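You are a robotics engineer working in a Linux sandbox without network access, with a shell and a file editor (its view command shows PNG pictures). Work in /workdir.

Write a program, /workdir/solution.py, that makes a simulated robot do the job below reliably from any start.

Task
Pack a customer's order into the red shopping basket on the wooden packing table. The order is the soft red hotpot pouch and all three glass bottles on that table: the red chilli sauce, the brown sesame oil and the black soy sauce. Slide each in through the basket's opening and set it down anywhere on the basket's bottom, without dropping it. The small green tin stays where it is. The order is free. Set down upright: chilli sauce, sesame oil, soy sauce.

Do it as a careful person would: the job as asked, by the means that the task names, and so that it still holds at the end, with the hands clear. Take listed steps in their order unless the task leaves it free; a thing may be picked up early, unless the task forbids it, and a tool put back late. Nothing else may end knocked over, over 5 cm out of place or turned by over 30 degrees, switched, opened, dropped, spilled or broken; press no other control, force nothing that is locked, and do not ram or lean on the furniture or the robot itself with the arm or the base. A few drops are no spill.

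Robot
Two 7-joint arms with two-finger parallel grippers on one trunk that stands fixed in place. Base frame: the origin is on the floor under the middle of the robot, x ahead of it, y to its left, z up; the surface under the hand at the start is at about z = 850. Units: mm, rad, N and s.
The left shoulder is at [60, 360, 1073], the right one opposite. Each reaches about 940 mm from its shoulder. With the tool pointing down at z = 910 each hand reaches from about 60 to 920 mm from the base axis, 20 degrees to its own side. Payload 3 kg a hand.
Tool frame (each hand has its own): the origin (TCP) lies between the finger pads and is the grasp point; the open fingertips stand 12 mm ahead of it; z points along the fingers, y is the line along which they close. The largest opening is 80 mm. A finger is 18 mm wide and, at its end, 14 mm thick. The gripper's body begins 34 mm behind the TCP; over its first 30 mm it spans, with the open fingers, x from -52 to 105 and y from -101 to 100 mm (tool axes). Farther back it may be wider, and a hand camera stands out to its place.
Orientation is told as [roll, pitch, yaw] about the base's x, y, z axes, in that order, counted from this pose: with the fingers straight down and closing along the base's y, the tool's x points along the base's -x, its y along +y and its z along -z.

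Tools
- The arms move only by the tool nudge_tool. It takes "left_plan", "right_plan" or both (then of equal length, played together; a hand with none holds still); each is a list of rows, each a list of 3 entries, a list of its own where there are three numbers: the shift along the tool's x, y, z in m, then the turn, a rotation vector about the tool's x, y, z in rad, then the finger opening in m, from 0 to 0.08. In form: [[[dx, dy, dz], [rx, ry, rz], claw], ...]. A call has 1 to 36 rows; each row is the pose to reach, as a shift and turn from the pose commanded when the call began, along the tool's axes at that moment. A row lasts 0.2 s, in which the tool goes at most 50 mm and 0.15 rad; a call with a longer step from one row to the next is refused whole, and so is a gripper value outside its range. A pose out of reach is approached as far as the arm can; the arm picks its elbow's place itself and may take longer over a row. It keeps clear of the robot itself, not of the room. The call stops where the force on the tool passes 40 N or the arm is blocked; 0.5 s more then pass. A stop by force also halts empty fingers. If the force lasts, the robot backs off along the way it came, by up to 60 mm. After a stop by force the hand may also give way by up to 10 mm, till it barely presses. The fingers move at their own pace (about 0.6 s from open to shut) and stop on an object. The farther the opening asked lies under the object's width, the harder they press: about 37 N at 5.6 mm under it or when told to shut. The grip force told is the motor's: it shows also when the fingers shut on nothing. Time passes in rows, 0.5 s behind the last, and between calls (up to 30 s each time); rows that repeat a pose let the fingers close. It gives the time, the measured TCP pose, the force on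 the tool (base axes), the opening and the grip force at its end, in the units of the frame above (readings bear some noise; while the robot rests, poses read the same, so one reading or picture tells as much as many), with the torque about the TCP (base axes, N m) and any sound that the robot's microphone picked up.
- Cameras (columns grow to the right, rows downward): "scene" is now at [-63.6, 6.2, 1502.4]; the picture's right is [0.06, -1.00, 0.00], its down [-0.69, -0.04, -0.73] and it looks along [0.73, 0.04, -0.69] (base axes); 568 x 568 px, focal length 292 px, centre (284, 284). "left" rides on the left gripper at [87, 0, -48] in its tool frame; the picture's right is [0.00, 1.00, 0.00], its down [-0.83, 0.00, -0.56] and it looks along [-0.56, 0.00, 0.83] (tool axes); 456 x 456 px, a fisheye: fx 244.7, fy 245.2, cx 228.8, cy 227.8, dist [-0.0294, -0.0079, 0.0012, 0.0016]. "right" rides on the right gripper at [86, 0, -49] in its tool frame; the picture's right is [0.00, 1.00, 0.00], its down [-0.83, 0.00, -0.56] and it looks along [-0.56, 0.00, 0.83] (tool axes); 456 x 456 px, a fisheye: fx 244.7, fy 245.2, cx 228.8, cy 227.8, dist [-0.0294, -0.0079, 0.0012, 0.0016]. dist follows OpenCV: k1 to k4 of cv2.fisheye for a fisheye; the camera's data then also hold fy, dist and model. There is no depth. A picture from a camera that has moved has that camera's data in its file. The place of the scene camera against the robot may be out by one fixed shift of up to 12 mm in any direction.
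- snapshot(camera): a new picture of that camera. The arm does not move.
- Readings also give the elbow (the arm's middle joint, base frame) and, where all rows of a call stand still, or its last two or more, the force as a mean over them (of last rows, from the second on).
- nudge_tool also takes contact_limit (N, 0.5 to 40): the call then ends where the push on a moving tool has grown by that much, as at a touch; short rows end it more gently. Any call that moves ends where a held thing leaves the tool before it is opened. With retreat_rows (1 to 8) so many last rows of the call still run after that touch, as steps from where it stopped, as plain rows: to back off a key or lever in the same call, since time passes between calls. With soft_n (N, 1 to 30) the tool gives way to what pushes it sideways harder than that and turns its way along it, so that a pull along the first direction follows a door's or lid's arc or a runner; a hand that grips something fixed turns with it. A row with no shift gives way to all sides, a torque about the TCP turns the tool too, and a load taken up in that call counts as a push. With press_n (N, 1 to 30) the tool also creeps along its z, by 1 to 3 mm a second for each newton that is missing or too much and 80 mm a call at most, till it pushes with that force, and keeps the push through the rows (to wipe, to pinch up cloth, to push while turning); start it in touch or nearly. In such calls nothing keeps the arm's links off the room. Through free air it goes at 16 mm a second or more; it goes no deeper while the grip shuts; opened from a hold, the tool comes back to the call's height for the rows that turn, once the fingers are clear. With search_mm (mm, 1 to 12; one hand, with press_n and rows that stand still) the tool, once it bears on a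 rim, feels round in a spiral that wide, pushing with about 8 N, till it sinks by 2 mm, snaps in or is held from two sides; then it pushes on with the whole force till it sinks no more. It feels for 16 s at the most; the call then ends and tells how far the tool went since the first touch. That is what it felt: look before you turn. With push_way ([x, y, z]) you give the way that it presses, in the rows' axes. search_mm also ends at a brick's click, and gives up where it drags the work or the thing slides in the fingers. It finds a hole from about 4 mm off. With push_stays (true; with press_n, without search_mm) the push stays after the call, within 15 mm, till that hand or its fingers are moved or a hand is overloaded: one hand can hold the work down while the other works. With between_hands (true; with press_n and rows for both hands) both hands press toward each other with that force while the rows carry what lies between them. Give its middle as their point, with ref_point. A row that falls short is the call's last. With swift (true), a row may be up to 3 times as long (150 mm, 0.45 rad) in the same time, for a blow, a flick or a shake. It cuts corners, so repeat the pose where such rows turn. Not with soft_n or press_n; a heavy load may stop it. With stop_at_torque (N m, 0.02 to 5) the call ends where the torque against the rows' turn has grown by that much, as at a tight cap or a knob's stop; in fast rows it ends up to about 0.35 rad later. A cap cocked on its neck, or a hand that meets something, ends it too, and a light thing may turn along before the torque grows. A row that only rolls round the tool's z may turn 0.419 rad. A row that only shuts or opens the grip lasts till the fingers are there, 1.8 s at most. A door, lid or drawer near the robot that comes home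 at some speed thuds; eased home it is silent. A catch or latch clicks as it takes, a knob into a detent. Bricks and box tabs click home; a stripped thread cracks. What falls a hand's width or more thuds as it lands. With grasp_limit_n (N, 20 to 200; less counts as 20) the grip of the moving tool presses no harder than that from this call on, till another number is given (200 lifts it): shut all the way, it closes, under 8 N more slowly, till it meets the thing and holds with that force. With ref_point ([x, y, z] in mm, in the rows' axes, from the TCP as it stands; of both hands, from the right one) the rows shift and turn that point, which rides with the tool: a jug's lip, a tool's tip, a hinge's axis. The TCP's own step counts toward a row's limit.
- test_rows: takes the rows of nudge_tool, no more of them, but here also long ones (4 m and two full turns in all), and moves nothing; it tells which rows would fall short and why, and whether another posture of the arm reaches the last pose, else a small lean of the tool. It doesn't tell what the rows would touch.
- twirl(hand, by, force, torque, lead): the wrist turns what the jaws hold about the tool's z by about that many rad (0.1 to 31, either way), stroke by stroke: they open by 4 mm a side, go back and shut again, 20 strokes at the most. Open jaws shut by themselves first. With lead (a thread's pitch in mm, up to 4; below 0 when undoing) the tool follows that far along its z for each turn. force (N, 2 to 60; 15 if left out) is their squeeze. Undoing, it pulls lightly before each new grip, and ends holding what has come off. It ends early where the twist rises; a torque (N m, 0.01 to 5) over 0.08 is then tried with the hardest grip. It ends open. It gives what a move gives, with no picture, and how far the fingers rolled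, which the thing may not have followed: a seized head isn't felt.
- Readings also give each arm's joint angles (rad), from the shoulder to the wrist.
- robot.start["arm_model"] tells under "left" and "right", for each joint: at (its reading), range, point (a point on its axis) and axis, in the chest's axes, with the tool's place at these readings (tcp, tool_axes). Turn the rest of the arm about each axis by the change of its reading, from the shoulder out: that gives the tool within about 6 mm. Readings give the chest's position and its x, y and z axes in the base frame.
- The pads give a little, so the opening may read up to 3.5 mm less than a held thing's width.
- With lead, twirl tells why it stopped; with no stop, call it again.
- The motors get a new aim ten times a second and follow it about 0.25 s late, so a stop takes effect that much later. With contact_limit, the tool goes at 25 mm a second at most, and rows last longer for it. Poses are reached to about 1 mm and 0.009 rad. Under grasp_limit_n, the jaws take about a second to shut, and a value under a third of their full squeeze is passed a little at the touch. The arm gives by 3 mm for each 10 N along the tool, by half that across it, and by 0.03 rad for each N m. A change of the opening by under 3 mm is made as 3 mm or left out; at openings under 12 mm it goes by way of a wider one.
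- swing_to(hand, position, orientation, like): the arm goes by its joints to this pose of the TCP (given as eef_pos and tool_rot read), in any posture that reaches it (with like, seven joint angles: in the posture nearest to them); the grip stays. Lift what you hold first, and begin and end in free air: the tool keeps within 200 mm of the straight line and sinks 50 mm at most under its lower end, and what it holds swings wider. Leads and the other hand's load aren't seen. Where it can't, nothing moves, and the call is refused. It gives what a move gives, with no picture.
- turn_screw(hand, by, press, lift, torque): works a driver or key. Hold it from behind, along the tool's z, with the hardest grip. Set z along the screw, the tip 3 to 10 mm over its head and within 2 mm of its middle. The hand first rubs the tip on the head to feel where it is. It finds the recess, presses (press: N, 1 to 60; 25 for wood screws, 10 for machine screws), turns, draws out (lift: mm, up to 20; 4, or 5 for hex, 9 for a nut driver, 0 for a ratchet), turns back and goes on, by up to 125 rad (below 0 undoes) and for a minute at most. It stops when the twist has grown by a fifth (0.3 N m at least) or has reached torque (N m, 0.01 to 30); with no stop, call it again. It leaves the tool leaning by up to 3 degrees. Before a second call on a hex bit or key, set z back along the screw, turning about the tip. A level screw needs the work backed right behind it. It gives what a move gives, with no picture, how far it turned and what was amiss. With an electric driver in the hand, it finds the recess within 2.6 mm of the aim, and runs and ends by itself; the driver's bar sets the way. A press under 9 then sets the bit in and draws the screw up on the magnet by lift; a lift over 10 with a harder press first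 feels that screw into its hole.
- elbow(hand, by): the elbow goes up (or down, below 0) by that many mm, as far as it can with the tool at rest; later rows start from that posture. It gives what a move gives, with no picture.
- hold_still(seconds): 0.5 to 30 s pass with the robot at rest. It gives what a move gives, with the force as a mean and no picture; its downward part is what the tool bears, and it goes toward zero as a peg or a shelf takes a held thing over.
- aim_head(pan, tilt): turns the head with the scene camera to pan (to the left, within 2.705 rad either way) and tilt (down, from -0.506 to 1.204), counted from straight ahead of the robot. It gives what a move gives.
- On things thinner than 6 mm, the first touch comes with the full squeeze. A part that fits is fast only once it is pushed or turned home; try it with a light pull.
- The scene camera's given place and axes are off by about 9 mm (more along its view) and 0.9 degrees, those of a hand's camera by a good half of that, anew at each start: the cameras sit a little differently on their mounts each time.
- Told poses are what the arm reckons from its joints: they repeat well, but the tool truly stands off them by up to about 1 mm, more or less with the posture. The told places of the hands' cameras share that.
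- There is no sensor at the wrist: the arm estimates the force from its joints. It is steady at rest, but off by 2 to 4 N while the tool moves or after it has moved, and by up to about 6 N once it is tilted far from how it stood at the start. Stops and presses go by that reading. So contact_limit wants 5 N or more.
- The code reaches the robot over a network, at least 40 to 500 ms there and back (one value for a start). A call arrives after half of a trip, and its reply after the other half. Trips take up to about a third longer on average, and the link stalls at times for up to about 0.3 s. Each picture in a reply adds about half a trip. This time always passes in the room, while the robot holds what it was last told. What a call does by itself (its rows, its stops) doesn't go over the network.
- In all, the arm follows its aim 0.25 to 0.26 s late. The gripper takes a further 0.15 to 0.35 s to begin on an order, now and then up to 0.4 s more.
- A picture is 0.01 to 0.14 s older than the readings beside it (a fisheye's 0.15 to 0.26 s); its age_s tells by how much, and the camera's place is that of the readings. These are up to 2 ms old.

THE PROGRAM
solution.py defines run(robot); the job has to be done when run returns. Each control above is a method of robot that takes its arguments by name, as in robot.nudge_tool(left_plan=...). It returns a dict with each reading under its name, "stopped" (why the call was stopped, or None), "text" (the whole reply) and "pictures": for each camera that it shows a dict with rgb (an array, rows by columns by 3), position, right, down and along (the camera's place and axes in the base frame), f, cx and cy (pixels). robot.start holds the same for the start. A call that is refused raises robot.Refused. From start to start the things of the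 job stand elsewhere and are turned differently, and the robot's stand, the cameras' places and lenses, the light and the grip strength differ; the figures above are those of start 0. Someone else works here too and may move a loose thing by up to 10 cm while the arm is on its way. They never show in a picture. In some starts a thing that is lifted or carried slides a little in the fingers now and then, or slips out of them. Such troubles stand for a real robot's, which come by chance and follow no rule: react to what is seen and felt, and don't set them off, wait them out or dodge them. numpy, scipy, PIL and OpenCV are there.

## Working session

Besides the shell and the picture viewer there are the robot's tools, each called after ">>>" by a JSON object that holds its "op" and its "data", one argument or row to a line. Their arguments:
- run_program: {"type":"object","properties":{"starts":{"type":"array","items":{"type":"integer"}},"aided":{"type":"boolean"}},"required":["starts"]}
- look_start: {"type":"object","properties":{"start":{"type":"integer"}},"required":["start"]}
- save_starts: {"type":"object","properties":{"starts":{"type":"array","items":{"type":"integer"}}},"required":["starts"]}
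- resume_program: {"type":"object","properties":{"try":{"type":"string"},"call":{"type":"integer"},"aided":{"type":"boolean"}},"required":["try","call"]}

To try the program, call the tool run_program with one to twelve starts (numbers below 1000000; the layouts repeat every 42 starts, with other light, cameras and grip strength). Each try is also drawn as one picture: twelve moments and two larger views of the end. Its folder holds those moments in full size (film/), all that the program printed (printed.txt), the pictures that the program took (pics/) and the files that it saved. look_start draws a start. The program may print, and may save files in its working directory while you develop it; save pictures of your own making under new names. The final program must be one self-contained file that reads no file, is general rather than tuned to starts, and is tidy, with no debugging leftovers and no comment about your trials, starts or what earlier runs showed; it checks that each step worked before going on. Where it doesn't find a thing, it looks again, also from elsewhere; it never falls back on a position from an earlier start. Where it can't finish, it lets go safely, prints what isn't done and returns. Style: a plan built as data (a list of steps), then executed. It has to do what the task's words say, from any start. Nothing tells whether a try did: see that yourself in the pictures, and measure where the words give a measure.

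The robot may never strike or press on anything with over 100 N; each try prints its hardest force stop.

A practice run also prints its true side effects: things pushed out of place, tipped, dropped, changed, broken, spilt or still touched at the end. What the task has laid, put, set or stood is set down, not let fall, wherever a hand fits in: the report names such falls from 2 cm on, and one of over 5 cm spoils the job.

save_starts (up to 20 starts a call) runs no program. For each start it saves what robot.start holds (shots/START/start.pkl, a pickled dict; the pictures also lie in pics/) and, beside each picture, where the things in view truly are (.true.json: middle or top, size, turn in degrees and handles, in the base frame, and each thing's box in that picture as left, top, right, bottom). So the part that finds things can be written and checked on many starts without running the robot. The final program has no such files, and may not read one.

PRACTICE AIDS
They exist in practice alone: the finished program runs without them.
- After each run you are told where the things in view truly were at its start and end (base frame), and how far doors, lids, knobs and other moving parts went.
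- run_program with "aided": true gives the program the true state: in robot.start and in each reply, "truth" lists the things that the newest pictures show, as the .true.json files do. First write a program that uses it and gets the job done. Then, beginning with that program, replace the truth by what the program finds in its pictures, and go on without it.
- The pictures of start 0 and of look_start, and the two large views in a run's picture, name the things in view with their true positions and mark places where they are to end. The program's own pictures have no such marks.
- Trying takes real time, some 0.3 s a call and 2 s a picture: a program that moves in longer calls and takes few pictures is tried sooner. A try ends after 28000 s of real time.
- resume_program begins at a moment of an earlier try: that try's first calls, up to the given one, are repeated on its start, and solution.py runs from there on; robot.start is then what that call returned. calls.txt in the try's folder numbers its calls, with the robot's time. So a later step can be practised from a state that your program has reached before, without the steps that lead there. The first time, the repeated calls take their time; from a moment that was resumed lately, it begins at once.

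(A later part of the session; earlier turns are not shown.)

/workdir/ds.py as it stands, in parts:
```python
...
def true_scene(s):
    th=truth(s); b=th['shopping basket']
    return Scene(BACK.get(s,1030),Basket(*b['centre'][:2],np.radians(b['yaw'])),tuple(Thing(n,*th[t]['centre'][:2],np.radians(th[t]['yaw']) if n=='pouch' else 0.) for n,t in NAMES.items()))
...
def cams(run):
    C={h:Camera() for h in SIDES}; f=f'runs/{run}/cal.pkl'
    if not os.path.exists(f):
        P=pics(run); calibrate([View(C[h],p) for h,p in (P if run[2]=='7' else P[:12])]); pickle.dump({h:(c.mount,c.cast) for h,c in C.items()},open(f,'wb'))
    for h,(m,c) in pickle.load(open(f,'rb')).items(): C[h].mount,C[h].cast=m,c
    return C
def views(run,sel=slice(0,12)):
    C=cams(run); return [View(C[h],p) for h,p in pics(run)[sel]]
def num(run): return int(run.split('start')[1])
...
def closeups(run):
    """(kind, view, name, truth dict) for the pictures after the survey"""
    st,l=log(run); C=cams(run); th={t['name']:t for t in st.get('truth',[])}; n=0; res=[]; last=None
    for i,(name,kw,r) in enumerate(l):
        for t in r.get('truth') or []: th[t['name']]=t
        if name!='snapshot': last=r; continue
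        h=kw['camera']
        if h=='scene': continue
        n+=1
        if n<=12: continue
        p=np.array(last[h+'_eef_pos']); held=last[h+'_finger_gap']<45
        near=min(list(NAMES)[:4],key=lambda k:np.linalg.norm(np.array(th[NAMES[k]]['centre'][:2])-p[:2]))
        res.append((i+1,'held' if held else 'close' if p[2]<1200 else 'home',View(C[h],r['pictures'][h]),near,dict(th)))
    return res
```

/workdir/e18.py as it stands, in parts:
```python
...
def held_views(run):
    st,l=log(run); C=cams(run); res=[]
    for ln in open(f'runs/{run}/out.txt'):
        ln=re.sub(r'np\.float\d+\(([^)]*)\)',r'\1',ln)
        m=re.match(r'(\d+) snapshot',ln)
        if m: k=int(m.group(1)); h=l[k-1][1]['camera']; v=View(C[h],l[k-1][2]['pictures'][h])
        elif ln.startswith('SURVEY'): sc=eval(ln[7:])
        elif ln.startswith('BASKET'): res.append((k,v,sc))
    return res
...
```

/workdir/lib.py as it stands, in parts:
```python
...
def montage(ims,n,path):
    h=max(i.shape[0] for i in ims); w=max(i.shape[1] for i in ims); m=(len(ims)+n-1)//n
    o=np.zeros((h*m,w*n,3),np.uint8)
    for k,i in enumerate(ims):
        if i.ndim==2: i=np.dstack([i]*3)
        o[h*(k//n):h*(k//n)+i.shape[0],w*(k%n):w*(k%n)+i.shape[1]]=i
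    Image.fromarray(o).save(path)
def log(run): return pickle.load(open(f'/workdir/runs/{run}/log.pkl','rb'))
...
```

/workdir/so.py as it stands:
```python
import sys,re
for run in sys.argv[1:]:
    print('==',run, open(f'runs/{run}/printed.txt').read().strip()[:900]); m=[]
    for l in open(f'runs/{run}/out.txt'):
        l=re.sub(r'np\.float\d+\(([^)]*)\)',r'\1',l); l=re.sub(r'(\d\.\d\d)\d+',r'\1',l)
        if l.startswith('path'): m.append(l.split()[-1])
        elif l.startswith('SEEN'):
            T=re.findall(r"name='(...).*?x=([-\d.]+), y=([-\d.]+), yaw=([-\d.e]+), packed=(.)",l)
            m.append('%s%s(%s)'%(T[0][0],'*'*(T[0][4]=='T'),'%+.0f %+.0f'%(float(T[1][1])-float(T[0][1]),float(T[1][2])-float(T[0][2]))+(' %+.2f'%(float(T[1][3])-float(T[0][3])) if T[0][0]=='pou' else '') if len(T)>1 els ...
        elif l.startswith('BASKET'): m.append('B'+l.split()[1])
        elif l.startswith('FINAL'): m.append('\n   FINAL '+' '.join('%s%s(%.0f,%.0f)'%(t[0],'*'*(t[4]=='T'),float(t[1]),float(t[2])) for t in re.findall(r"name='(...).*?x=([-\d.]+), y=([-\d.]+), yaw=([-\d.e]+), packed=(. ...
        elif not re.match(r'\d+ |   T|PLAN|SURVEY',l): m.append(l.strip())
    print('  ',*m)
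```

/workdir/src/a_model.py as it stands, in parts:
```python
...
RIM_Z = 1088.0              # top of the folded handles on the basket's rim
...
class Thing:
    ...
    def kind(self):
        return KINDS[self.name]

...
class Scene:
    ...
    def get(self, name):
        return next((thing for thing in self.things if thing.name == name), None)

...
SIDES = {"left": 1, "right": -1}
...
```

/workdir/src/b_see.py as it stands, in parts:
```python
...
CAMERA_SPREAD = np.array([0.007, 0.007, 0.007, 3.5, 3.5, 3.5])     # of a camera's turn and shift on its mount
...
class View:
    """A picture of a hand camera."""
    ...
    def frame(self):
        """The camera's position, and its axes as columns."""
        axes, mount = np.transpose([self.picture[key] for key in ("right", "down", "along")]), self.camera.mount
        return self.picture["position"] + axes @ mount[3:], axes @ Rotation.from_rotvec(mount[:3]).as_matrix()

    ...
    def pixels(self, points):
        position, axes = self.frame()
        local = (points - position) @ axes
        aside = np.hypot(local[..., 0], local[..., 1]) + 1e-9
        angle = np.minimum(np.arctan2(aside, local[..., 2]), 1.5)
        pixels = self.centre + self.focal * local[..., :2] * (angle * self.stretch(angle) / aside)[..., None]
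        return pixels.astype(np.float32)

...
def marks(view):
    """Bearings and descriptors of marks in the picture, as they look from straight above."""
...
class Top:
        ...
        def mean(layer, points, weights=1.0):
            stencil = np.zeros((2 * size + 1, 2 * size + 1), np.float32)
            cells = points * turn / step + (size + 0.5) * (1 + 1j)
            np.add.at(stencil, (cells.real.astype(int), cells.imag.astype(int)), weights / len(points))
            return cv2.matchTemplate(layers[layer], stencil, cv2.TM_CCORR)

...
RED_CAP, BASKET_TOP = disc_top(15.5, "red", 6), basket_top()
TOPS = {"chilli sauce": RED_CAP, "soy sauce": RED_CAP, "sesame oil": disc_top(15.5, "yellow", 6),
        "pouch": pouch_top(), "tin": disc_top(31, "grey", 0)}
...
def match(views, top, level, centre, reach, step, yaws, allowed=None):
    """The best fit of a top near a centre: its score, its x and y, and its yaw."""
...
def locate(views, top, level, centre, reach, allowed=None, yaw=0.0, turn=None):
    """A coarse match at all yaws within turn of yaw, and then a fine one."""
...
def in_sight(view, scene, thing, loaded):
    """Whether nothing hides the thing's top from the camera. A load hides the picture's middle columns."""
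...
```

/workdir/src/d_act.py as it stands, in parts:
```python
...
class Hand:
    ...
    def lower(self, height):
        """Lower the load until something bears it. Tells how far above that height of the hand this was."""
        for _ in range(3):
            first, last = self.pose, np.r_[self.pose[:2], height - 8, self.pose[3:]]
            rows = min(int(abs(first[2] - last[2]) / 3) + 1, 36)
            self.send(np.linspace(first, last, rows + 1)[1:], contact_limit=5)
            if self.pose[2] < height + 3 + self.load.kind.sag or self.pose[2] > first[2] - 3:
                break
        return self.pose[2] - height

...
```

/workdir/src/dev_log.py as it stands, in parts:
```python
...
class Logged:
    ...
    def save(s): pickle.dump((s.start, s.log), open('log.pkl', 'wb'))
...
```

```bash
cd /workdir; python3 so.py 015_start{67,55,24,27,28,26,29,47,48,50}; grep -h "BASKET" runs/015_start67/out.txt; grep -h "PLAN" runs/015_start55/out.txt;  sed 's/np.float64//g; s/\([0-9]\.[0-9][0-9]\)[0-9]*/\1/g' runs/015_start24/out.txt | grep -n "SURVEY\|SEEN\|BASK\|snap" | cut -c1-220 | sed -n '12,50p'
```

```text
== 015_start67 
   26.9 chi(-1 -2) 15.1 B0.37 B0.46 chi*(+0 -2) 26.1 25.8 ses(-0 -0) 13.5 B0.27 B0.54 ses*(-2 +0) 25.6 17.9 pou(+4 -3 +0.02) 23.4 pou(-8 +14 -0.17) 27.4 22.4 pou(+0 -5 -0.01) 13.4 B0.17 B0.43 pou*(+0 -16 -0.13) 21.8 26.4 soy(+0 +0) 10.6 B0.30 B0.39 soy*(+2 -2) 27.5 
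   FINAL chi*(859,-132) pou*(756,-266) ses*(857,-49) soy*(748,-53) tin(685,451)
== 015_start55 Looking again: there is no room to carry the pouch.
   27.5 ses(-0 -2) 24.2 B0.55 ses*(-0 -0) 27.2 27.9 chi(+0 -2) 19.8 B0.50 chi*(-2 +0) 27.1 26.3 soy(-1 -1) 16.0 B0.59 soy*(+0 +0) 27.1 15.9 pou(+2 +1 +0.00) -30.2 22.9 15.9 pou(+2 +2 +0.00) 25.7 pou(+11 +4 -0.15) 26.7 22.5 pou(+2 -3 +0.06) 25.4 B0.50 pou*(+5 +2 -0.40) 27.6 
   FINAL chi*(746,-137) pou*(582,-269) ses*(721,-272) soy*(674,-167) tin(520,396)
== 015_start24 Looking again: the sesame oil is not seen where it was.
   19.3 pou(+0 +0 +0.02) 21.7 B0.49 pou*(+10 +2 +0.02) 26.1 27.6 chi(+3 -1) 27.7 27.6 chi(+2 +0) 20.6 B0.49 chi*(+0 -3) 28.0 25.4 soy(+0 +2) 19.7 B0.55 soy*(+2 -4) 26.7 26.9 ses(-1 -1) 20.0 B0.60 ses*(-1 -0) 27.3 
   FINAL chi*(661,-148) pou*(583,-365) ses*(551,-131) soy*(540,-212) tin(454,499)
== 015_start27 
   22.8 pou(+7 +0 -0.06) 19.9 B0.25 B0.36 pou*(-1 -12 +0.05) 26.9 12.7 ses(+3 -0) 22.8 B0.53 ses*(-2 -1) 26.7 26.7 soy(+2 +0) 20.0 B0.59 soy*(-2 -2) 26.5 27.7 chi(+2 +0) 19.7 B0.58 chi*(+2 +0) 26.9 
   FINAL chi*(710,-4) pou*(712,-254) ses*(800,-106) soy*(819,-29) tin(688,400)
== 015_start28 
   28.3 chi(+2 -2) 21.2 B0.55 chi*(-2 -1) 26.9 27.7 ses(+2 -2) 20.0 B0.58 ses*(-2 -1) 27.1 22.7 soy(+1 -1) 25.9 soy(+0 +2) 27.5 28.1 soy(-1 +2) 20.7 B0.61 soy*(+3 +0) 27.3 22.6 pou(+3 -3 -0.05) 21.7 B0.63 pou*(+4 -5 -0.19) 26.6 
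   FINAL chi*(805,-239) pou*(698,-458) ses*(785,-317) soy*(699,-212) tin(621,322)
== 015_start26 
   26.6 soy(+0 -1) 21.3 B0.56 soy*(+0 -1) 27.3 27.5 ses(+2 +0) 20.0 B0.53 ses*(+0 +0) 24.8 28.1 chi(+0 +0) 21.1 B0.61 chi*(+4 -3) 27.4 22.5 pou(+9 -6 +0.01) 21.7 B0.42 B0.53 pou*(+6 +22 +0.26) 27.2 
   FINAL chi*(636,-453) pou*(697,-199) ses*(746,-372) soy*(746,-453) tin(570,285)
== 015_start29 
   25.6 soy(+2 +0) 20.0 B0.67 soy*(+4 +0) 25.7 27.0 chi(+2 +0) 20.5 B0.61 chi*(+2 -2) 27.1 27.2 ses(+0 -1) 20.0 B0.66 ses*(+0 -0) 27.1 22.5 pou(+0 -2 -0.05) 25.0 B0.60 pou*(-4 +7 -0.04) 27.7 
   FINAL chi*(807,95) pou*(605,10) ses*(729,80) soy*(828,-17) tin(570,615)
== 015_start47 
   27.8 chi(+0 -2) 20.9 B0.59 chi*(+0 +0) 26.8 26.1 pou(+0 +2 +0.04) 21.7 B0.61 pou*(+4 -7 +0.00) 27.6 26.3 soy(-1 -2) 16.0 B0.48 soy*(-0 +2) 26.6 25.1 ses(+2 +0) 19.4 B0.54 ses*(-2 +1) 26.6 
   FINAL chi*(774,-203) pou*(705,-358) ses*(671,-112) soy*(786,-126) tin(571,430)
== 015_start48 
   26.5 ses(+0 -2) 23.8 B0.62 ses*(-1 +0) 26.9 26.5 soy(+0 +0) 19.7 B0.56 soy*(+1 -2) 27.4 27.4 chi(+0 +0) 20.0 B0.64 chi*(-0 +0) 27.4 22.8 pou(-1 +0 +0.01) 22.7 pou(+0 -10 +0.19) 24.9 22.6 pou(-4 -2 -0.01) 21.7 B0.55 pou*(+9 +2 +0.03) 27.0 
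   FINAL chi*(658,-25) pou*(807,-215) ses*(790,-55) soy*(760,17) tin(749,501)
== 015_start50 
   26.8 chi(+0 +0) 19.7 B0.48 chi*(-1 -1) 26.6 27.2 ses(+1 -2) 23.7 B0.67 ses*(-2 +0) 26.5 20.0 pou(-1 +1 +0.00) 21.7 B0.35 B0.39 pou*(-10 -0 -0.06) 25.5 27.5 soy(+0 +0) 26.1 soy(-2 -2) 28.3 26.8 soy(-2 -2) 19.9 B0.49 soy*(+0 -3) 27.8 
   FINAL chi*(768,-259) pou*(626,-347) ses*(728,-128) soy*(681,-194) tin(557,501)
BASKET 0.3792582 [-69.22   1.2 ] 0.005282010156397954
BASKET 0.46825847 [ 1.2 -1. ] 0.005282010156397954
BASKET 0.27472046 [-69.22 -66.22] 0.012003157056416747
BASKET 0.5414319 [2.2 2. ] 0.009185405113527612
BASKET 0.17997974 [60.82  6.4 ] -0.03938744330067734
BASKET 0.43666032 [-1.   1.2] 0.001378615199268074
BASKET 0.30683386 [-95.22 -75.62] 0.009185405113527612
BASKET 0.39903575 [3.  2.2] 0.001378615199268074
PLAN [('r', 'ses', array([ 720., -272.])), ('r', 'chi', array([ 749., -137.])), ('l', 'soy', array([ 675., -169.])), ('l', 'pou', array([ 558., -281.]))]
PLAN [('l', 'pou', array([480., -30.])), ('r', 'pou', array([ 577., -273.]))]
PLAN [('r', 'pou', array([ 577., -273.]))]
PLAN []
PLAN []
27:27 snapshot {'camera': 'right'}
29:SURVEY Scene(back=(980.0), basket=Basket(x=(588.57), y=(-253.27), yaw=(1.42)), things=(Thing(name='chilli sauce', x=(498.75), y=(202.55), yaw=0.0, packed=False), Thing(name='pouch', x=(634.40), y=(198.61), yaw=(0.03),
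36:33 snapshot {'camera': 'right'}
38:35 snapshot {'camera': 'right'}
41:38 snapshot {'camera': 'right'}
43:SEEN Thing(name='pouch', x=(634.40), y=(198.61), yaw=(0.03), packed=False) Thing(name='pouch', x=(634.90), y=(198.61), yaw=(0.05), packed=False)
50:45 snapshot {'camera': 'right'}
52:47 snapshot {'camera': 'right'}
54:49 snapshot {'camera': 'right'}
55:BASKET 0.49 [-2. -2.] 0.00
61:55 snapshot {'camera': 'right'}
63:57 snapshot {'camera': 'right'}
66:60 snapshot {'camera': 'right'}
68:SEEN Thing(name='pouch', x=(572.22), y=(-364.07), yaw=(-0.14), packed=True) Thing(name='pouch', x=(582.22), y=(-362.57), yaw=(-0.12), packed=True)
79:69 snapshot {'camera': 'right'}
80:SEEN Thing(name='chilli sauce', x=(498.75), y=(202.55), yaw=0.0, packed=False) Thing(name='chilli sauce', x=(501.75), y=(201.55), yaw=0.0, packed=False)
86:74 snapshot {'camera': 'left'}
88:76 snapshot {'camera': 'left'}
90:78 snapshot {'camera': 'left'}
92:80 snapshot {'camera': 'left'}
94:82 snapshot {'camera': 'left'}
96:84 snapshot {'camera': 'right'}
98:86 snapshot {'camera': 'right'}
100:88 snapshot {'camera': 'right'}
102:90 snapshot {'camera': 'right'}
104:92 snapshot {'camera': 'right'}
106:SURVEY Scene(back=(980.0), basket=Basket(x=(588.57), y=(-256.27), yaw=(1.42)), things=(Thing(name='chilli sauce', x=(499.75), y=(201.55), yaw=0.0, packed=False), Thing(name='pouch', x=(582.22), y=(-365.57), yaw=(-0.1
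112:97 snapshot {'camera': 'right'}
113:SEEN Thing(name='chilli sauce', x=(499.75), y=(201.55), yaw=0.0, packed=False) Thing(name='chilli sauce', x=(501.25), y=(201.55), yaw=0.0, packed=False)
120:103 snapshot {'camera': 'right'}
122:105 snapshot {'camera': 'right'}
124:107 snapshot {'camera': 'right'}
125:BASKET 0.49 [-3.2  2. ] 0.02
131:113 snapshot {'camera': 'right'}
132:SEEN Thing(name='chilli sauce', x=(661.49), y=(-145.73), yaw=(-0.56), packed=True) Thing(name='chilli sauce', x=(661.49), y=(-148.73), yaw=0.0, packed=True)
144:123 snapshot {'camera': 'left'}
145:SEEN Thing(name='soy sauce', x=(556.75), y=(571.29), yaw=0.0, packed=False) Thing(name='soy sauce', x=(556.75), y=(572.79), yaw=0.0, packed=False)
152:129 snapshot {'camera': 'left'}
154:131 snapshot {'camera': 'left'}
```

```bash
cd /workdir && cat > e20.py <<'E'
from ds import *
import re
for f in sorted(glob.glob('runs/%s_start*/log.pkl'%sys.argv[1])):
    st,l=pickle.load(open(f,'rb')); o=[]; s=int(f.split('start')[1].split('/')[0])%42
    for i,(n,k,r) in enumerate(l):
        for h in SIDES:
            if k.get('contact_limit')==5 and h+'_plan' in k and r[h+'_finger_gap']>20:
                z=r[h+'_eef_pos'][2]; z0=min((1074,1078,1087,1091),key=lambda q:abs(q-z+.5)); o.append('%.0f%s'%(z,'' if r['stopped'] else '!'))
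    d=''
    ln=[x for x in open(f[:-7]+'out.txt') if x.startswith('SURVEY')]
    if ln and s<30 and s!=20:
        sc=eval(re.sub(r'np\.float\d+\(([^)]*)\)',r'\1',ln[0])[7:]); t=true_scene(s)
        d=[int(np.linalg.norm(a.xy-t.get(a.name).xy)) for a in sc.things]+[int(np.hypot(sc.basket.x-t.basket.x,sc.basket.y-t.basket.y))]
    print(f[5:-8],d,*o)
E
python3 e20.py '01[0-5]'; python3 - <<'E'
from ds import *
st,l=log('015_start24'); Image.fromarray(l[68][2]['pictures']['right']['rgb']).save('v/a.png')
E
```

```text
010_start10  1078 1092 1092
010_start11  1078 1088 1090 1090
010_start14  1091 1075 1091
010_start15  1091 1077 1091
010_start16  1091 1091 1078
010_start17  1091 1090 1078
010_start5  1091 1092 1079
010_start6  1078 1091 1091
010_start8  1091 1088 1091 1084
010_start9  1091 1078 1091
011_start2 
011_start21 
012_start0  1087 1093 1074 1076 1088 1092
012_start1  1091 1091 1078
012_start2  1091 1092 1077
012_start3  1092 1091 1076
013_start21 
014_start12 [0, 0, 2, 1, 0, 1] 1091 1074 1076 1088 1091
014_start13 [0, 3, 0, 0, 1, 0] 1091 1079 1092
014_start18 [0, 1, 3, 1, 0, 2] 1091 1091 1075
014_start19 [3, 6, 4, 5, 4, 2] 1091 1089 1078 1090
014_start20  1078 1091 1090
014_start22 [1, 3, 1, 1, 0, 1] 1078 1092 1095 1095
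014_start23 [1, 2, 0, 1, 0, 2] 1091 1078 1094 1094
014_start25 [1, 1, 1, 0, 0, 1] 1087 1087 1091 1078 1091
014_start4 [1, 2, 0, 0, 1, 1] 1091 1075 1079 1087 1091
014_start7 [0, 2, 1, 1, 1, 3] 1090 1075 1076 1092
015_start24 [0, 1, 0, 1, 1, 0] 1089 1091 1078
015_start26 [0, 18, 0, 0, 0, 1] 1091 1076 1091
015_start27 [0, 9, 3, 2, 0, 1] 1077 1091 1091
015_start28 [0, 1, 0, 0, 1, 0] 1091 1079 1088 1089
015_start29 [1, 1, 1, 2, 1, 0] 1092 1090 1078
015_start47 [2, 0, 1, 2, 2, 2] 1091 1091 1080
015_start48 [1, 3, 1, 1, 2, 0] 1078 1090 1091
015_start50 [0, 1, 1, 0, 0, 1] 1091 1079 1088 1089
015_start55 [0, 3, 0, 0, 1, 0] 1078 1091 1091
015_start67 [0, 7, 0, 1, 1, 2] 1091 1079 1091
```

View /workdir/v/a.png

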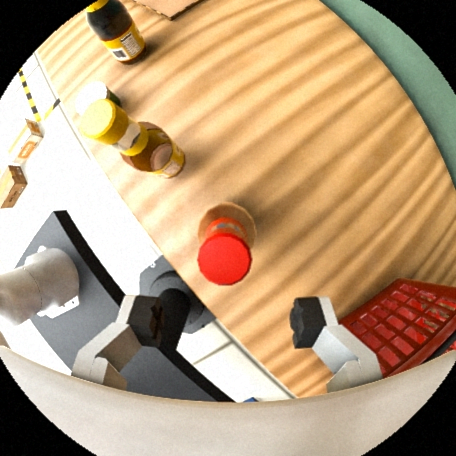

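```bash
cd /workdir && cat > e21.py <<'E'
from ds import *
import re
for f in sorted(glob.glob('runs/%s_start*/log.pkl'%sys.argv[2]))[int(sys.argv[1])::2]:
    run=f[5:-8]; V=views(run)
    ln=[x for x in open(f[:-7]+'out.txt') if x.startswith('SURVEY')][0]
    sc=eval(re.sub(r'np\.float\d+\(([^)]*)\)',r'\1',ln)[7:]); b=sc.basket
    o='%-12s L%3.0f R%3.0f B%.2f'%(run,V[2].rgb[V[2].free>0].mean(),V[7].rgb[V[7].free>0].mean(),locate(V,BASKET_TOP,RIM_Z,(b.x,b.y),5,yaw=b.yaw,turn=.02)[0])
    for t in sc.things: o+=' %s %.2f'%(t.name[:3],locate(V,TOPS[t.name],t.foot+t.kind.height,t.xy,5,yaw=t.yaw,turn=.05)[0])
    st,l=log(run); P=[View(cams(run)[k['camera']],r['pictures'][k['camera']]) for n,k,r in l if n=='snapshot']
    cur=[]; o+=' |'
    for x in open(f[:-7]+'out.txt'):
        m=re.match(r'(\d+) snapshot',x)
        if m: k=int(m.group(1)); h=l[k-1][1]['camera']; v=View(cams(run)[h],l[k-1][2]['pictures'][h])
        elif x.startswith('SEEN') and 'pouch' not in x:
            t=eval('('+re.sub(r'np\.float\d+\(([^)]*)\)',r'\1',x)[5:].replace(') Thing','),Thing').replace(') None','),None')+')')[0]
            o+=' %s%.2f'%(t.name[1],locate([v],TOPS[t.name],t.foot+t.kind.height,t.xy,9)[0])
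    print(o,flush=True)
E
(python3 e21.py 0 '01[45]' > p0.txt & python3 e21.py 1 '01[45]' > p1.txt; wait); cat p0.txt p1.txt | sed 's/0\././g'
```

```text
014_start12  L 87 R 57 B.64 chi .67 pou .56 ses .66 soy .75 tin .66 | h.96 h.73 e.94 e.95 e.94 e.95 o.97 o.95 o.96 o.70
014_start18  L112 R 63 B.59 chi .70 pou .65 ses .65 soy .69 tin .66 | o.95 o.90 h.96 h.90 e.85 e.88
014_start20  L104 R 69 B.63 chi .84 pou .68 ses .65 soy .72 tin .66 | e.94 e.96 o.97 o.86 h.97 h.72
014_start23  L118 R 72 B.59 chi .73 pou .63 ses .54 soy .79 tin .49 | o.97 o.85 e.89 e.92 h.91 h.74
014_start4   L102 R 55 B.67 chi .75 pou .53 ses .65 soy .71 tin .64 | h.97 h.87 e.89 e.93 e.88 e.96 o.97 o.96 o.96 o.51
015_start24  L103 R117 B.66 chi .80 pou .54 ses .57 soy .80 tin .53 | h.96 h.96 h.89 o.97 o.74 e.83 e.90
015_start27  L110 R 75 B.65 chi .75 pou .67 ses .58 soy .69 tin .55 | e.93 e.96 o.96 o.78 h.96 h.75
015_start29  L112 R 63 B.63 chi .79 pou .68 ses .48 soy .63 tin .52 | o.97 o.87 h.97 h.84 e.85 e.81
015_start48  L112 R 64 B.65 chi .72 pou .66 ses .55 soy .75 tin .65 | e.94 e.97 o.98 o.76 h.97 h.78
015_start55  L 93 R 48 B.63 chi .67 pou .61 ses .58 soy .79 tin .76 | e.83 e.95 h.97 h.84 o.96 o.84
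014_start13  L113 R 80 B.61 chi .63 pou .62 ses .46 soy .75 tin .63 | h.93 h.49 e.76 e.93 o.97 o.81
014_start19  L103 R 65 B.68 chi .53 pou .38 ses .48 soy .43 tin .45 | h.95 h.89 e.94 e.92 o.92 o.90
014_start22  L126 R 72 B.65 chi .73 pou .64 ses .42 soy .70 tin .57 | e.82 e.91 h.95 h.72 o.96 o.85
014_start25  L134 R 88 B.66 chi .72 pou .67 ses .45 soy .75 tin .58 | h.96 h.96 h.96 h.79 e.82 e.95 o.97 o.89
014_start7   L 99 R 58 B.64 chi .65 pou .70 ses .57 soy .73 tin .66 | h.96 h.90 e.92 e.94 e.81 e.89 o.97 o.76
015_start26  L133 R 61 B.63 chi .69 pou .53 ses .62 soy .77 tin .54 | o.93 o.90 e.91 e.97 h.94 h.64
015_start28  L110 R 67 B.63 chi .72 pou .62 ses .60 soy .71 tin .55 | h.95 h.91 e.90 e.96 o.97 o.95 o.92 o.65
015_start47  L 97 R 68 B.65 chi .71 pou .65 ses .61 soy .70 tin .72 | h.97 h.86 o.96 o.79 e.90 e.92
015_start50  L114 R 53 B.67 chi .80 pou .63 ses .62 soy .78 tin .74 | h.97 h.89 e.89 e.85 o.98 o.96 o.95 o.75
015_start67  L100 R 63 B.68 chi .75 pou .65 ses .65 soy .78 tin .70 | h.96 h.77 e.95 e.97 o.97 o.82
```

```bash
cd /workdir && cat > e22.py <<'E'
from ds import *
def tie(run):
    """mounts fitted to true cap positions"""
    V=views(run); sc=true_scene(num(run)%42); obs=[]
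    for v in V:
        for t in sc.things:
            if t.name=='pouch' or not in_sight(v,sc,t,False): continue
            z=t.foot+t.kind.height
            s,xy,_=locate([v],TOPS[t.name],z,t.xy,22)
            if s>.55: obs.append((v,np.r_[t.xy,z-3],v.pixels(np.r_[xy,z-3]),xy-t.xy))
    return obs
if __name__=='__main__':
  for run in sys.argv[1:]:
    obs=tie(run); C=[]
    for v,*_ in obs:
        if v.camera not in C: C.append(v.camera)
    for c in C:
        O=[o for o in obs if o[0].camera is c]; m0=c.mount.copy()
        def f(x):
            c.mount=x*CAMERA_SPREAD
            return np.r_[np.concatenate([o[0].pixels(o[1]).astype(float)-o[2] for o in O])/.6,x]
        r0=f(m0/CAMERA_SPREAD)[:-6]*.6
        x=least_squares(f,m0/CAMERA_SPREAD,loss='soft_l1',diff_step=1e-2,x_scale=1).x
        print(run,len(O),'rms %.1f -> %.1f'%(np.sqrt(np.mean(r0**2)),np.sqrt(np.mean((f(x)[:-6]*.6)**2))),m0*[1e3,1e3,1e3,1,1,1],x*CAMERA_SPREAD*[1e3,1e3,1e3,1,1,1],'mean off',np.mean([o[3] for o in O],0))
    V=views(run); print([len(marks(v)[0]) for v in V])
E
python3 e22.py 014_start19 014_start22 014_start7; python3 - <<'E'
from ds import *
V=views('014_start19'); montage([v.rgb for v in V],4,'v/a.png')
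E
```

```text
014_start19 17 rms 2.6 -> 0.7 [ 1.    7.56 -0.97  1.49  5.15 -7.64] [-0.62  8.59 -2.47  0.7  -0.07 -0.1 ] mean off [-2.47 -0.26]
014_start19 7 rms 2.6 -> 2.0 [ 8.04 -3.58 10.27  1.53  4.91 -6.73] [ 0.24 -2.54 15.66  2.86  0.43 -2.22] mean off [-3.21  1.64]
[714, 1145, 871, 597, 961, 650, 1134, 1042, 662, 1360, 991, 1045]
014_start22 13 rms 0.7 -> 0.5 [ 2.36  0.15 12.    6.23  0.53 -0.81] [ 2.83  3.86 10.65  4.91 -0.24 -0.35] mean off [-1.42  0.12]
014_start22 6 rms 0.6 -> 0.4 [ 6.78  4.15 -4.46  0.68  1.29 -4.22] [ 5.42  3.06 -4.66  2.92  0.34 -4.7 ] mean off [-1.    0.92]
[740, 803, 827, 619, 1023, 724, 1224, 906, 648, 1263, 908, 1007]
014_start7 17 rms 1.1 -> 0.8 [-1.55 -9.65 -3.97 11.2   4.77 -0.95] [-4.03 -4.73 -4.65  8.94  1.74 -0.09] mean off [-1.44  0.24]
014_start7 8 rms 0.9 -> 0.6 [11.03 -0.92 -0.51  0.54  1.15 -3.42] [ 6.8  -1.35  1.7   0.96 -1.54 -1.82] mean off [-1.56  1.38]
[1330, 1293, 1308, 1035, 1333, 1143, 1357, 1125, 880, 1348, 1115, 1149]
```

View /workdir/v/a.png

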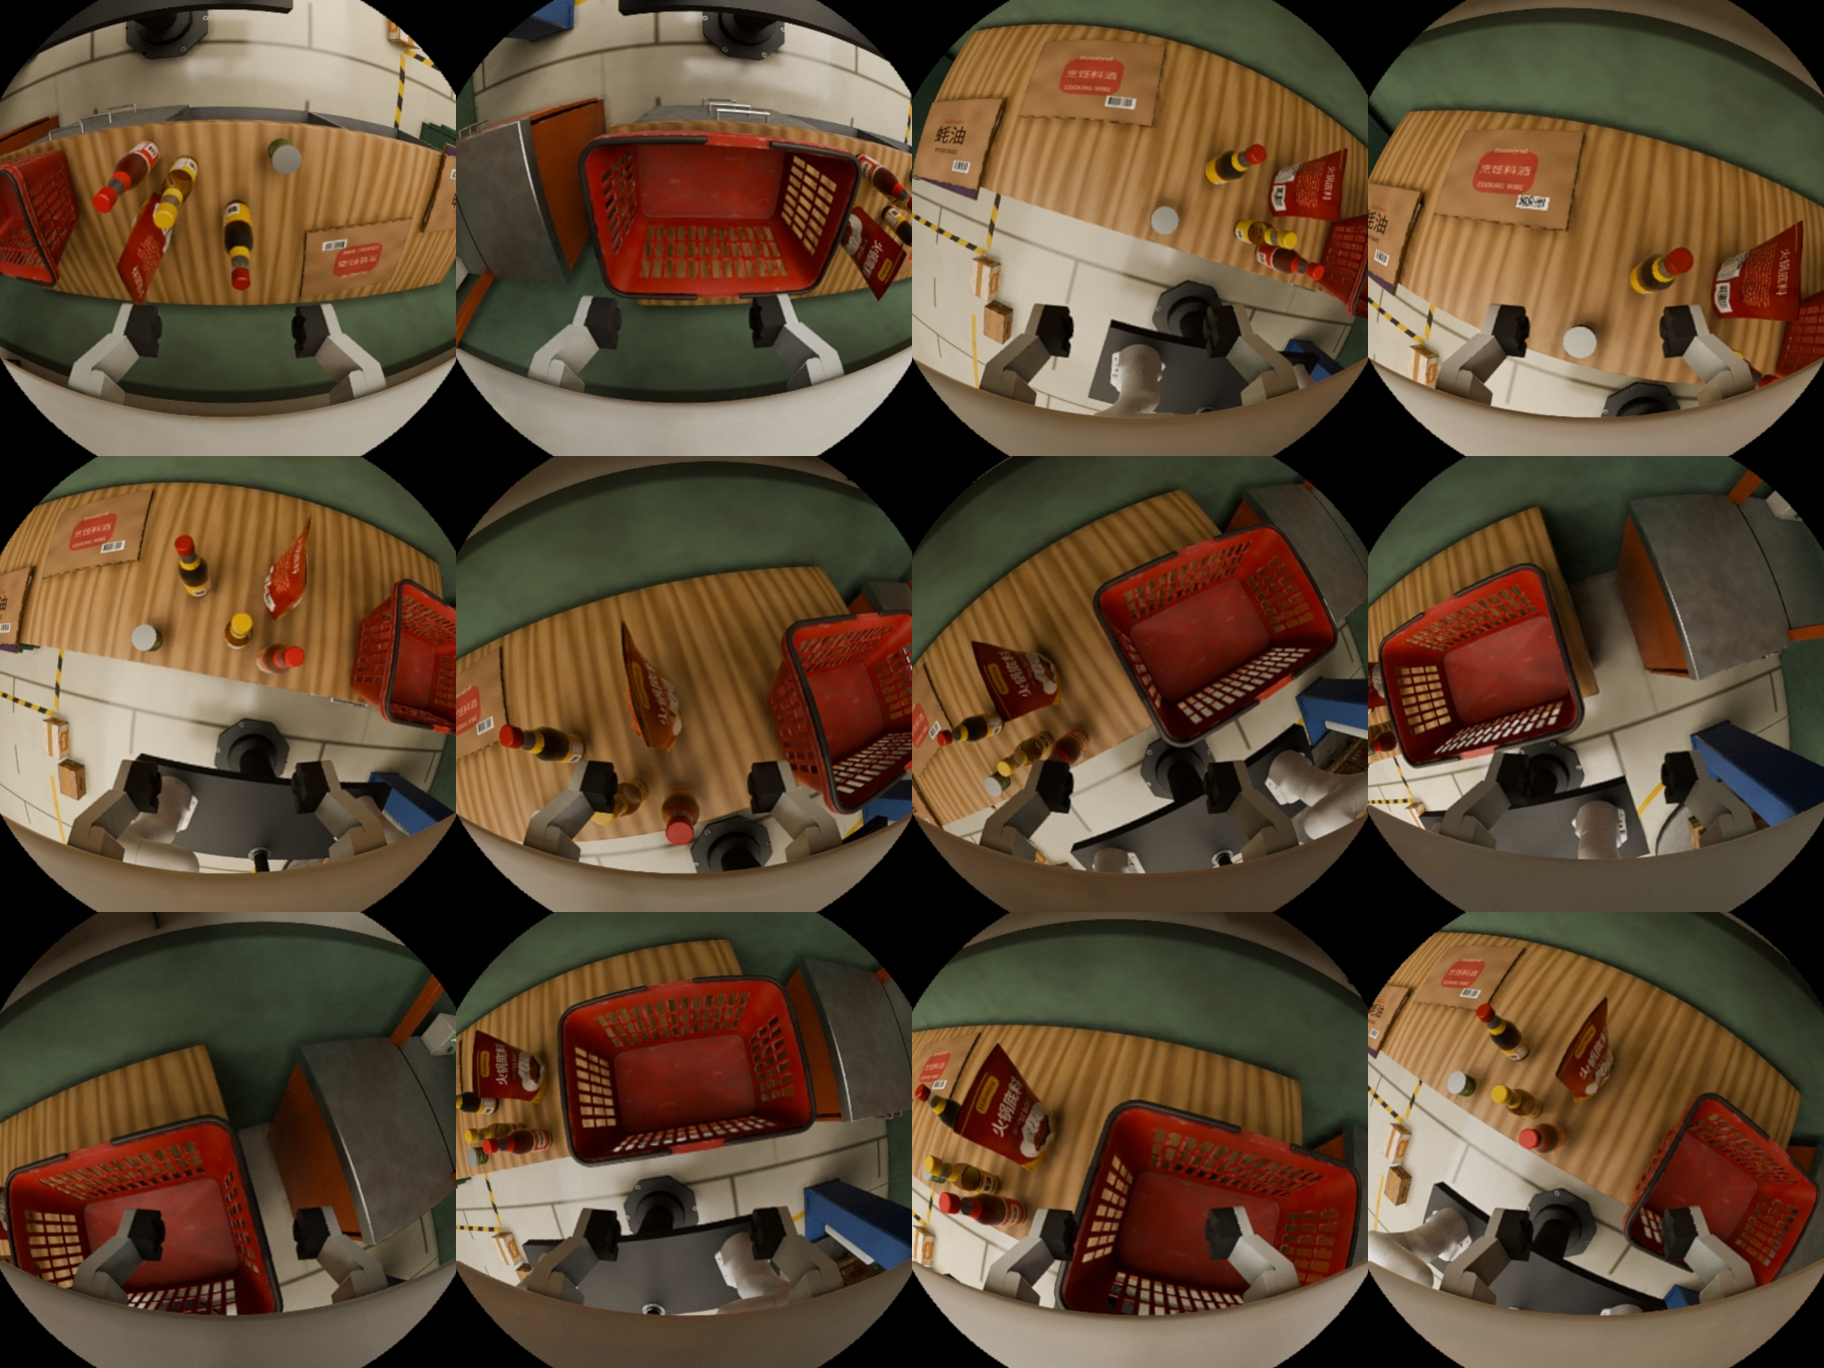

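```bash
cd /workdir && cat > e23.py <<'E'
from e22 import *
ALL=[f[5:-8] for f in sorted(glob.glob('runs/01[0245]_start*/log.pkl')) if num(f[5:-8])%42!=20]
def prep(run):
    f=f'runs/{run}/pairs.pkl'; V=views(run)
    if not os.path.exists(f):
        obs=[(V.index(next(w for w in V if w.picture is o[0].picture or np.array_equal(w.rgb,o[0].rgb))),o[1],o[2]) for o in tie(run)]
        for v in V: v.camera.mount=np.zeros(6)
        found,pairs=[marks(v) for v in V],[]
        for i,j in itertools.combinations(range(len(V)),2):
            m=[(a.queryIdx,a.trainIdx) for a,b in cv2.BFMatcher().knnMatch(found[i][1],found[j][1],2) if a.distance<.75*b.distance]
            if m: a,b=np.transpose(m); pairs.append((i,j,found[i][0][a],found[j][0][b]))
        pickle.dump((pairs,obs),open(f,'wb'))
    return V,*pickle.load(open(f,'rb'))
if __name__=='__main__':
    for run in ALL[int(sys.argv[1])::2]: prep(run)
E
(python3 e23.py 0 & python3 e23.py 1; wait); cat > e24.py <<'E'
from e23 import *
def geom(V,pairs):
    F=[v.frame() for v in V]; I=np.concatenate([[p[0]]*len(p[2]) for p in pairs]); J=np.concatenate([[p[1]]*len(p[2]) for p in pairs])
    a=np.concatenate([p[2]@F[p[0]][1].T for p in pairs]); b=np.concatenate([p[3]@F[p[1]][1].T for p in pairs]); P=np.array([f[0] for f in F])
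    base=P[J]-P[I]; ac=np.cross(base,a),np.cross(base,b); e=np.sum(ac[0]*b,1)/np.linalg.norm(np.hstack(ac),axis=1)
    n=np.cross(a,b); t=np.sum(ac[1]*n,1)/np.sum(n*n,1)
    return e,P[I]+t[:,None]*a,np.linalg.norm(n,axis=1)
if __name__=='__main__':
  H=0
  for run in ALL[::3]:
    V,pairs,obs=prep(run); V=views(run); e,X,n=geom(V,pairs)
    k=(abs(e)<.004)&(n>.25)&(abs(X[:,2]-850)<20)
    print(run,(abs(e)<.004).sum(),k.sum(),np.histogram(X[k,2],np.arange(830,871,3))[0],'y<600: %.1f n%d'%(np.median(X[k&(X[:,1]<600),2]),(k&(X[:,1]<600)).sum()))
  run='014_start19'; V,pairs,obs=prep(run); V=views(run); e,X,n=geom(V,pairs); k=(abs(e)<.004)&(n>.25)&(abs(X[:,2]-850)<20); print(run,(abs(e)<.004).sum(),k.sum(),np.histogram(X[k,2],np.arange(830,871,3))[0])
E
python3 e24.py
```

```text
010_start10 868 290 [ 0  3  6 10 26 48 39 27 24 25 56 17  9] y<600: 848.3 n180
010_start15 1012 365 [ 1  1  0  3  7 35 84 66 34 17 37 63 13] y<600: 851.3 n236
010_start5 1108 298 [ 2  3  2  3 16 42 61 49 20 21 55 20  3] y<600: 849.3 n176
010_start9 895 329 [ 0  1  0  3  2 11 38 58 59 19 49 66 18] y<600: 855.0 n234
012_start2 870 314 [ 0  7  5 11  9 26 63 53 57 60 13  9  1] y<600: 850.5 n194
014_start13 764 185 [ 1  2  0  2 11 23 29 26  8 15 35 19 14] y<600: 850.4 n94
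014_start22 822 269 [ 1  1  1  5 11 21 44 43 27 26 35 39 13] y<600: 851.3 n166
014_start4 1101 321 [ 0  0  0  4  4 17 58 43 35 18 52 75 13] y<600: 851.7 n165
015_start26 1020 376 [ 3  2  3  2 12 47 75 42 26 40 74 41  9] y<600: 851.4 n259
015_start29 962 233 [ 2  0  2  1  7 20 32 21 16 22 66 35  8] y<600: 851.1 n112
015_start50 1061 327 [ 0  0  3  2  7 26 80 53 25 26 66 34  4] y<600: 850.5 n177
014_start19 1130 250 [ 0  1  2  2  3  3 13 36 49 62 36 25 11]
```

```bash
cd /workdir && cat > e25.py <<'E'
from e24 import *
def cal(V,pairs,w,plane=0):
    C=list(dict.fromkeys(v.camera for v in V))
    def g(x):
        for c,m in zip(C,x.reshape(-1,6)): c.mount=m*CAMERA_SPREAD
        return geom(V,pairs)
    x=np.zeros(12)
    for gate in (.04,.012,.005,.004):
        e,X,n=g(x); kept=abs(e)<gate
        on=kept&(n>.25)&(abs(X[:,2]-850)<12)&(X[:,1]<520)&(gate<.006)
        def f(v):
            e,X,n=g(v); return np.r_[e[kept]*3/gate,w*v,plane*(X[on,2]-850)/3]
        x=least_squares(f,x,loss='soft_l1' if not plane else 'soft_l1').x
    g(x)
out=[]
for run in ALL[int(sys.argv[1])::2]:
    V,pairs,obs=prep(run); row=[]
    for w,pl in ((.5,0),(1.5,0),(3,0),(.5,.3),(1.5,.3)):
        cal(V,pairs,w,pl); r=np.array([np.linalg.norm(V[i].pixels(p)-q) for i,p,q in obs]); row.append(np.mean(np.minimum(r,5)))
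    out.append(row); print(run,np.array(row),flush=True)
print(np.mean(out,0),np.max(out,0))
E
(python3 e25.py 0 > p0.txt & python3 e25.py 1 > p1.txt; wait); paste p0.txt p1.txt
```

```text
010_start10 [0.95 0.9  0.95 0.87 0.84]	010_start11 [0.87 0.94 0.95 0.86 0.92]
010_start14 [1.01 1.07 1.06 1.01 1.03]	010_start15 [0.56 0.56 0.6  0.57 0.56]
010_start16 [1.13 1.16 1.17 1.13 1.14]	010_start17 [0.99 0.99 0.99 0.99 0.98]
010_start5 [0.86 0.84 1.1  0.86 0.84]	010_start6 [0.55 0.58 0.59 0.56 0.57]
010_start8 [1.15 0.89 0.85 1.13 0.85]	010_start9 [0.95 0.97 0.97 0.92 0.92]
012_start0 [0.78 0.79 0.79 0.78 0.79]	012_start1 [0.63 0.63 0.63 0.64 0.63]
012_start2 [0.91 0.96 1.   0.9  0.93]	012_start3 [0.89 0.89 0.9  0.89 0.89]
014_start12 [1.   1.   1.   0.99 0.99]	014_start13 [0.75 0.76 0.75 0.74 0.75]
014_start18 [1.   1.   0.97 0.97 0.96]	014_start19 [2.96 2.95 2.91 2.72 2.7 ]
014_start22 [0.85 0.85 0.88 0.84 0.84]	014_start23 [0.89 0.89 0.86 0.91 0.9 ]
014_start25 [0.56 0.56 0.56 0.57 0.57]	014_start4 [0.73 0.74 0.73 0.74 0.74]
014_start7 [1.27 1.26 1.24 1.25 1.24]	015_start24 [0.96 0.95 0.94 0.98 0.96]
015_start26 [0.86 0.88 0.87 0.88 0.89]	015_start27 [1.   0.96 0.95 1.01 1.  ]
015_start28 [0.72 0.71 0.72 0.67 0.67]	015_start29 [0.84 0.85 0.85 0.84 0.85]
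015_start47 [1.69 1.7  1.7  1.68 1.68]	015_start48 [1.06 1.07 1.06 1.06 1.06]
015_start50 [0.59 0.59 0.59 0.59 0.59]	015_start55 [0.92 0.91 0.94 0.92 0.93]
015_start67 [0.8  0.8  0.79 0.81 0.81]	[0.97 0.98 0.98 0.96 0.96] [2.96 2.95 2.91 2.72 2.7 ]
[0.95 0.94 0.95 0.94 0.92] [1.69 1.7  1.7  1.68 1.68]	
```

```bash
cd /workdir && cat > e26.py <<'E'
from e24 import *
for run in sys.argv[1:]:
    V,pairs,obs=prep(run); V=views(run); e,X,n=geom(V,pairs)
    I=np.concatenate([[p[0]]*len(p[2]) for p in pairs]); J=np.concatenate([[p[1]]*len(p[2]) for p in pairs])
    print(run,V[0].focal,V[1].focal,V[0].centre,V[1].centre)
    for k in range(12):
        m=((I==k)|(J==k))&(abs(e)<.02)
        print(k,V[k].picture.get('age_s'),V[k].picture['position'],m.sum(),'med %.1f'%(1e3*np.median(abs(e[m]))),*[(q-V[i].pixels(p)).round(1) for i,p,q in obs if i==k])
E
python3 e26.py 014_start19 015_start47; sed -n 1,26p runs/014_start19/out.txt | cut -c1-130
```

```text
014_start19 [244.7 245.2] [244.7 245.2] [228.8 227.8] [228.8 227.8]
0 0.18 [ 394.3  329.9 1377.8] 188 med 1.3 [-1.2  1.9] [1.3 2.4] [-0.8  0.9] [1.8 0.8]
1 0.18 [ 393.4 -330.5 1379.3] 94 med 1.8
2 0.164 [ 547.3  515.1 1456.3] 407 med 1.1 [2.3 3.5] [1.5 1.8] [1.6 3.2] [0.  2.1]
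3 0.177 [ 623.1  444.1 1377.7] 355 med 1.9 [2.3 4.2] [-0.1  3.1]
4 0.182 [ 508.9  248.2 1456.8] 360 med 1.2 [1.4 2.9] [-0.9 -0.1] [1.3 1.5] [-1.6  1.1]
5 0.175 [ 623.8  126.2 1367.2] 168 med 3.0 [-0.1  8.6] [-3.2  5. ]
6 0.179 [ 599.3  -62.2 1459.2] 267 med 2.0 [-1.8  2.8]
7 0.177 [ 548.4 -515.3 1457.6] 188 med 2.5
8 0.188 [ 623.7 -444.1 1378.3] 164 med 2.6
9 0.18 [ 509.1 -248.4 1458.3] 268 med 1.6 [-1.8  2.3]
10 0.186 [ 624.  -126.3 1368.1] 245 med 1.3 [-2.7  2.7] [5.2 4.2]
11 0.187 [ 599.3   62.3 1459.6] 280 med 1.8 [-2.1  1.3] [-2.7  0.3] [-2.4 -0.4] [-2.2  0.2]
015_start47 [244.7 245.2] [244.7 245.2] [228.8 227.8] [228.8 227.8]
0 0.214 [ 394.1  328.9 1378.6] 180 med 1.0 [3.1 0.5] [ 4.8 -9.4] [ 0.9 -1.5] [0.7 0.7]
1 0.165 [ 393.6 -329.6 1378.3] 96 med 1.6
2 0.225 [ 547.9  515.5 1456.3] 315 med 0.9 [-1.7 -0.7] [-1.8 -0.2] [-0.4 -0.8]
3 0.213 [ 623.6  444.  1377.5] 251 med 0.9 [-0.6 -0.7]
4 0.239 [ 509.   249.4 1456.4] 265 med 1.1 [-3.7  0.1] [-1.3  1.6] [-0.9 -0.2] [-0.5 -0.7]
5 0.223 [ 623.4  126.3 1367.4] 102 med 1.4 [-0.8 -1.1]
6 0.228 [ 599.8  -62.  1459.1] 159 med 1.6
7 0.179 [ 548.5 -515.2 1457.2] 166 med 1.2
8 0.174 [ 623.7 -444.  1377.2] 143 med 1.2
9 0.177 [ 509.2 -248.7 1456.8] 218 med 1.0 [ 0.4 -0.9]
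10 0.173 [ 624.7 -126.5 1368. ] 174 med 0.9 [ 2.  -0.3] [ 0.7 -0.6]
11 0.189 [ 599.9   62.  1459.4] 241 med 1.3 [ 0.7 -0.7] [ 1.3 -0. ] [-0.1 -0.7]
1 nudge l [479.1, 258.2, 1270.4] F [1.0, 1.9, -0.9] gap 58.0 0.1 q [ 0.09 -0.39  0.12  1.96  0.04  1.57  0.2 ] 1.6 
2 nudge l [479.6, 330.5, 1330.0] F [1.9, -0.2, 0.3] gap 58.0 0.1 q [ 0.04 -0.36  0.02  1.78  0.01  1.72  0.07] 3.1 
3 nudge r [584.9, -189.1, 1270.0] F [-0.2, -1.4, -0.5] gap 58.0 0.0 q [ 0.22 -0.01  0.09  1.56  0.    1.58  0.31] 4.3 
4 nudge r [479.9, -330.3, 1330.1] F [1.5, -1.6, -0.5] gap 58.0 0.1 q [ 0.13 -0.36 -0.04  1.78 -0.01  1.72  0.08] 6.2 
5 snapshot {'camera': 'left'}
6 snapshot {'camera': 'right'}
7 swing l [499.8, 500.0, 1371.5] F [0.0, -0.2, 3.0] gap 58.0 0.1 q [-0.24 -0.54 -0.05  2.01 -0.03  1.15 -3.13] 11.4 
8 swing r [499.7, -500.5, 1372.0] F [2.0, -0.5, 0.1] gap 58.0 0.1 q [-0.25 -0.54 -0.04  2.01 -0.03  1.15 -3.13] 16.5 
9 snapshot {'camera': 'left'}
10 nudge l [609.6, 439.9, 1280.2] F [3.2, 1.2, -0.4] gap 58.0 0.0 q [-0.26 -0.41  0.11  2.33 -0.16  0.32 -2.9 ] 18.3 
11 snapshot {'camera': 'left'}
12 nudge l [460.1, 239.5, 1371.8] F [3.5, 1.9, 1.7] gap 58.0 0.0 q [-0.1  -0.68  0.31  2.06  0.01  1.24 -2.77] 20.8 
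13 snapshot {'camera': 'left'}
14 nudge l [609.6, 129.5, 1270.3] F [1.9, 1.2, 0.4] gap 58.0 0.1 q [ 0.   -0.3   0.38  2.24 -0.03  0.28 -2.96] 23.4 
15 snapshot {'camera': 'left'}
16 nudge l [559.7, -39.8, 1372.2] F [2.3, 2.1, 1.8] gap 58.0 0.0 q [ 0.13 -0.02  0.56  1.52 -0.1   1.07 -2.95] 25.4 
17 snapshot {'camera': 'left'}
18 nudge l [499.9, 499.9, 1372.4] F [3.0, 2.4, 2.3] gap 58.0 0.1 q [-0.26 -0.54 -0.04  2.   -0.02  1.16 -3.13] 29.9 
19 snapshot {'camera': 'right'}
20 nudge r [609.9, -439.6, 1279.9] F [3.3, -2.6, 1.2] gap 58.0 0.0 q [-0.27 -0.41  0.11  2.33 -0.15  0.32 -2.9 ] 31.9 
21 snapshot {'camera': 'right'}
22 nudge r [459.5, -239.7, 1372.6] F [1.7, -1.2, 0.7] gap 58.0 0.1 q [-0.1  -0.68  0.31  2.06  0.02  1.24 -2.78] 34.3 
23 snapshot {'camera': 'right'}
24 nudge r [610.0, -129.9, 1269.8] F [2.3, -2.3, 1.4] gap 58.0 0.0 q [-0.02 -0.3   0.4   2.24 -0.02  0.28 -2.97] 36.9 
25 snapshot {'camera': 'right'}
26 nudge r [559.8, 39.7, 1371.4] F [1.3, -2.0, 0.1] gap 58.0 0.1 q [ 0.15 -0.02  0.54  1.52 -0.1   1.07 -2.95] 39.0 
```

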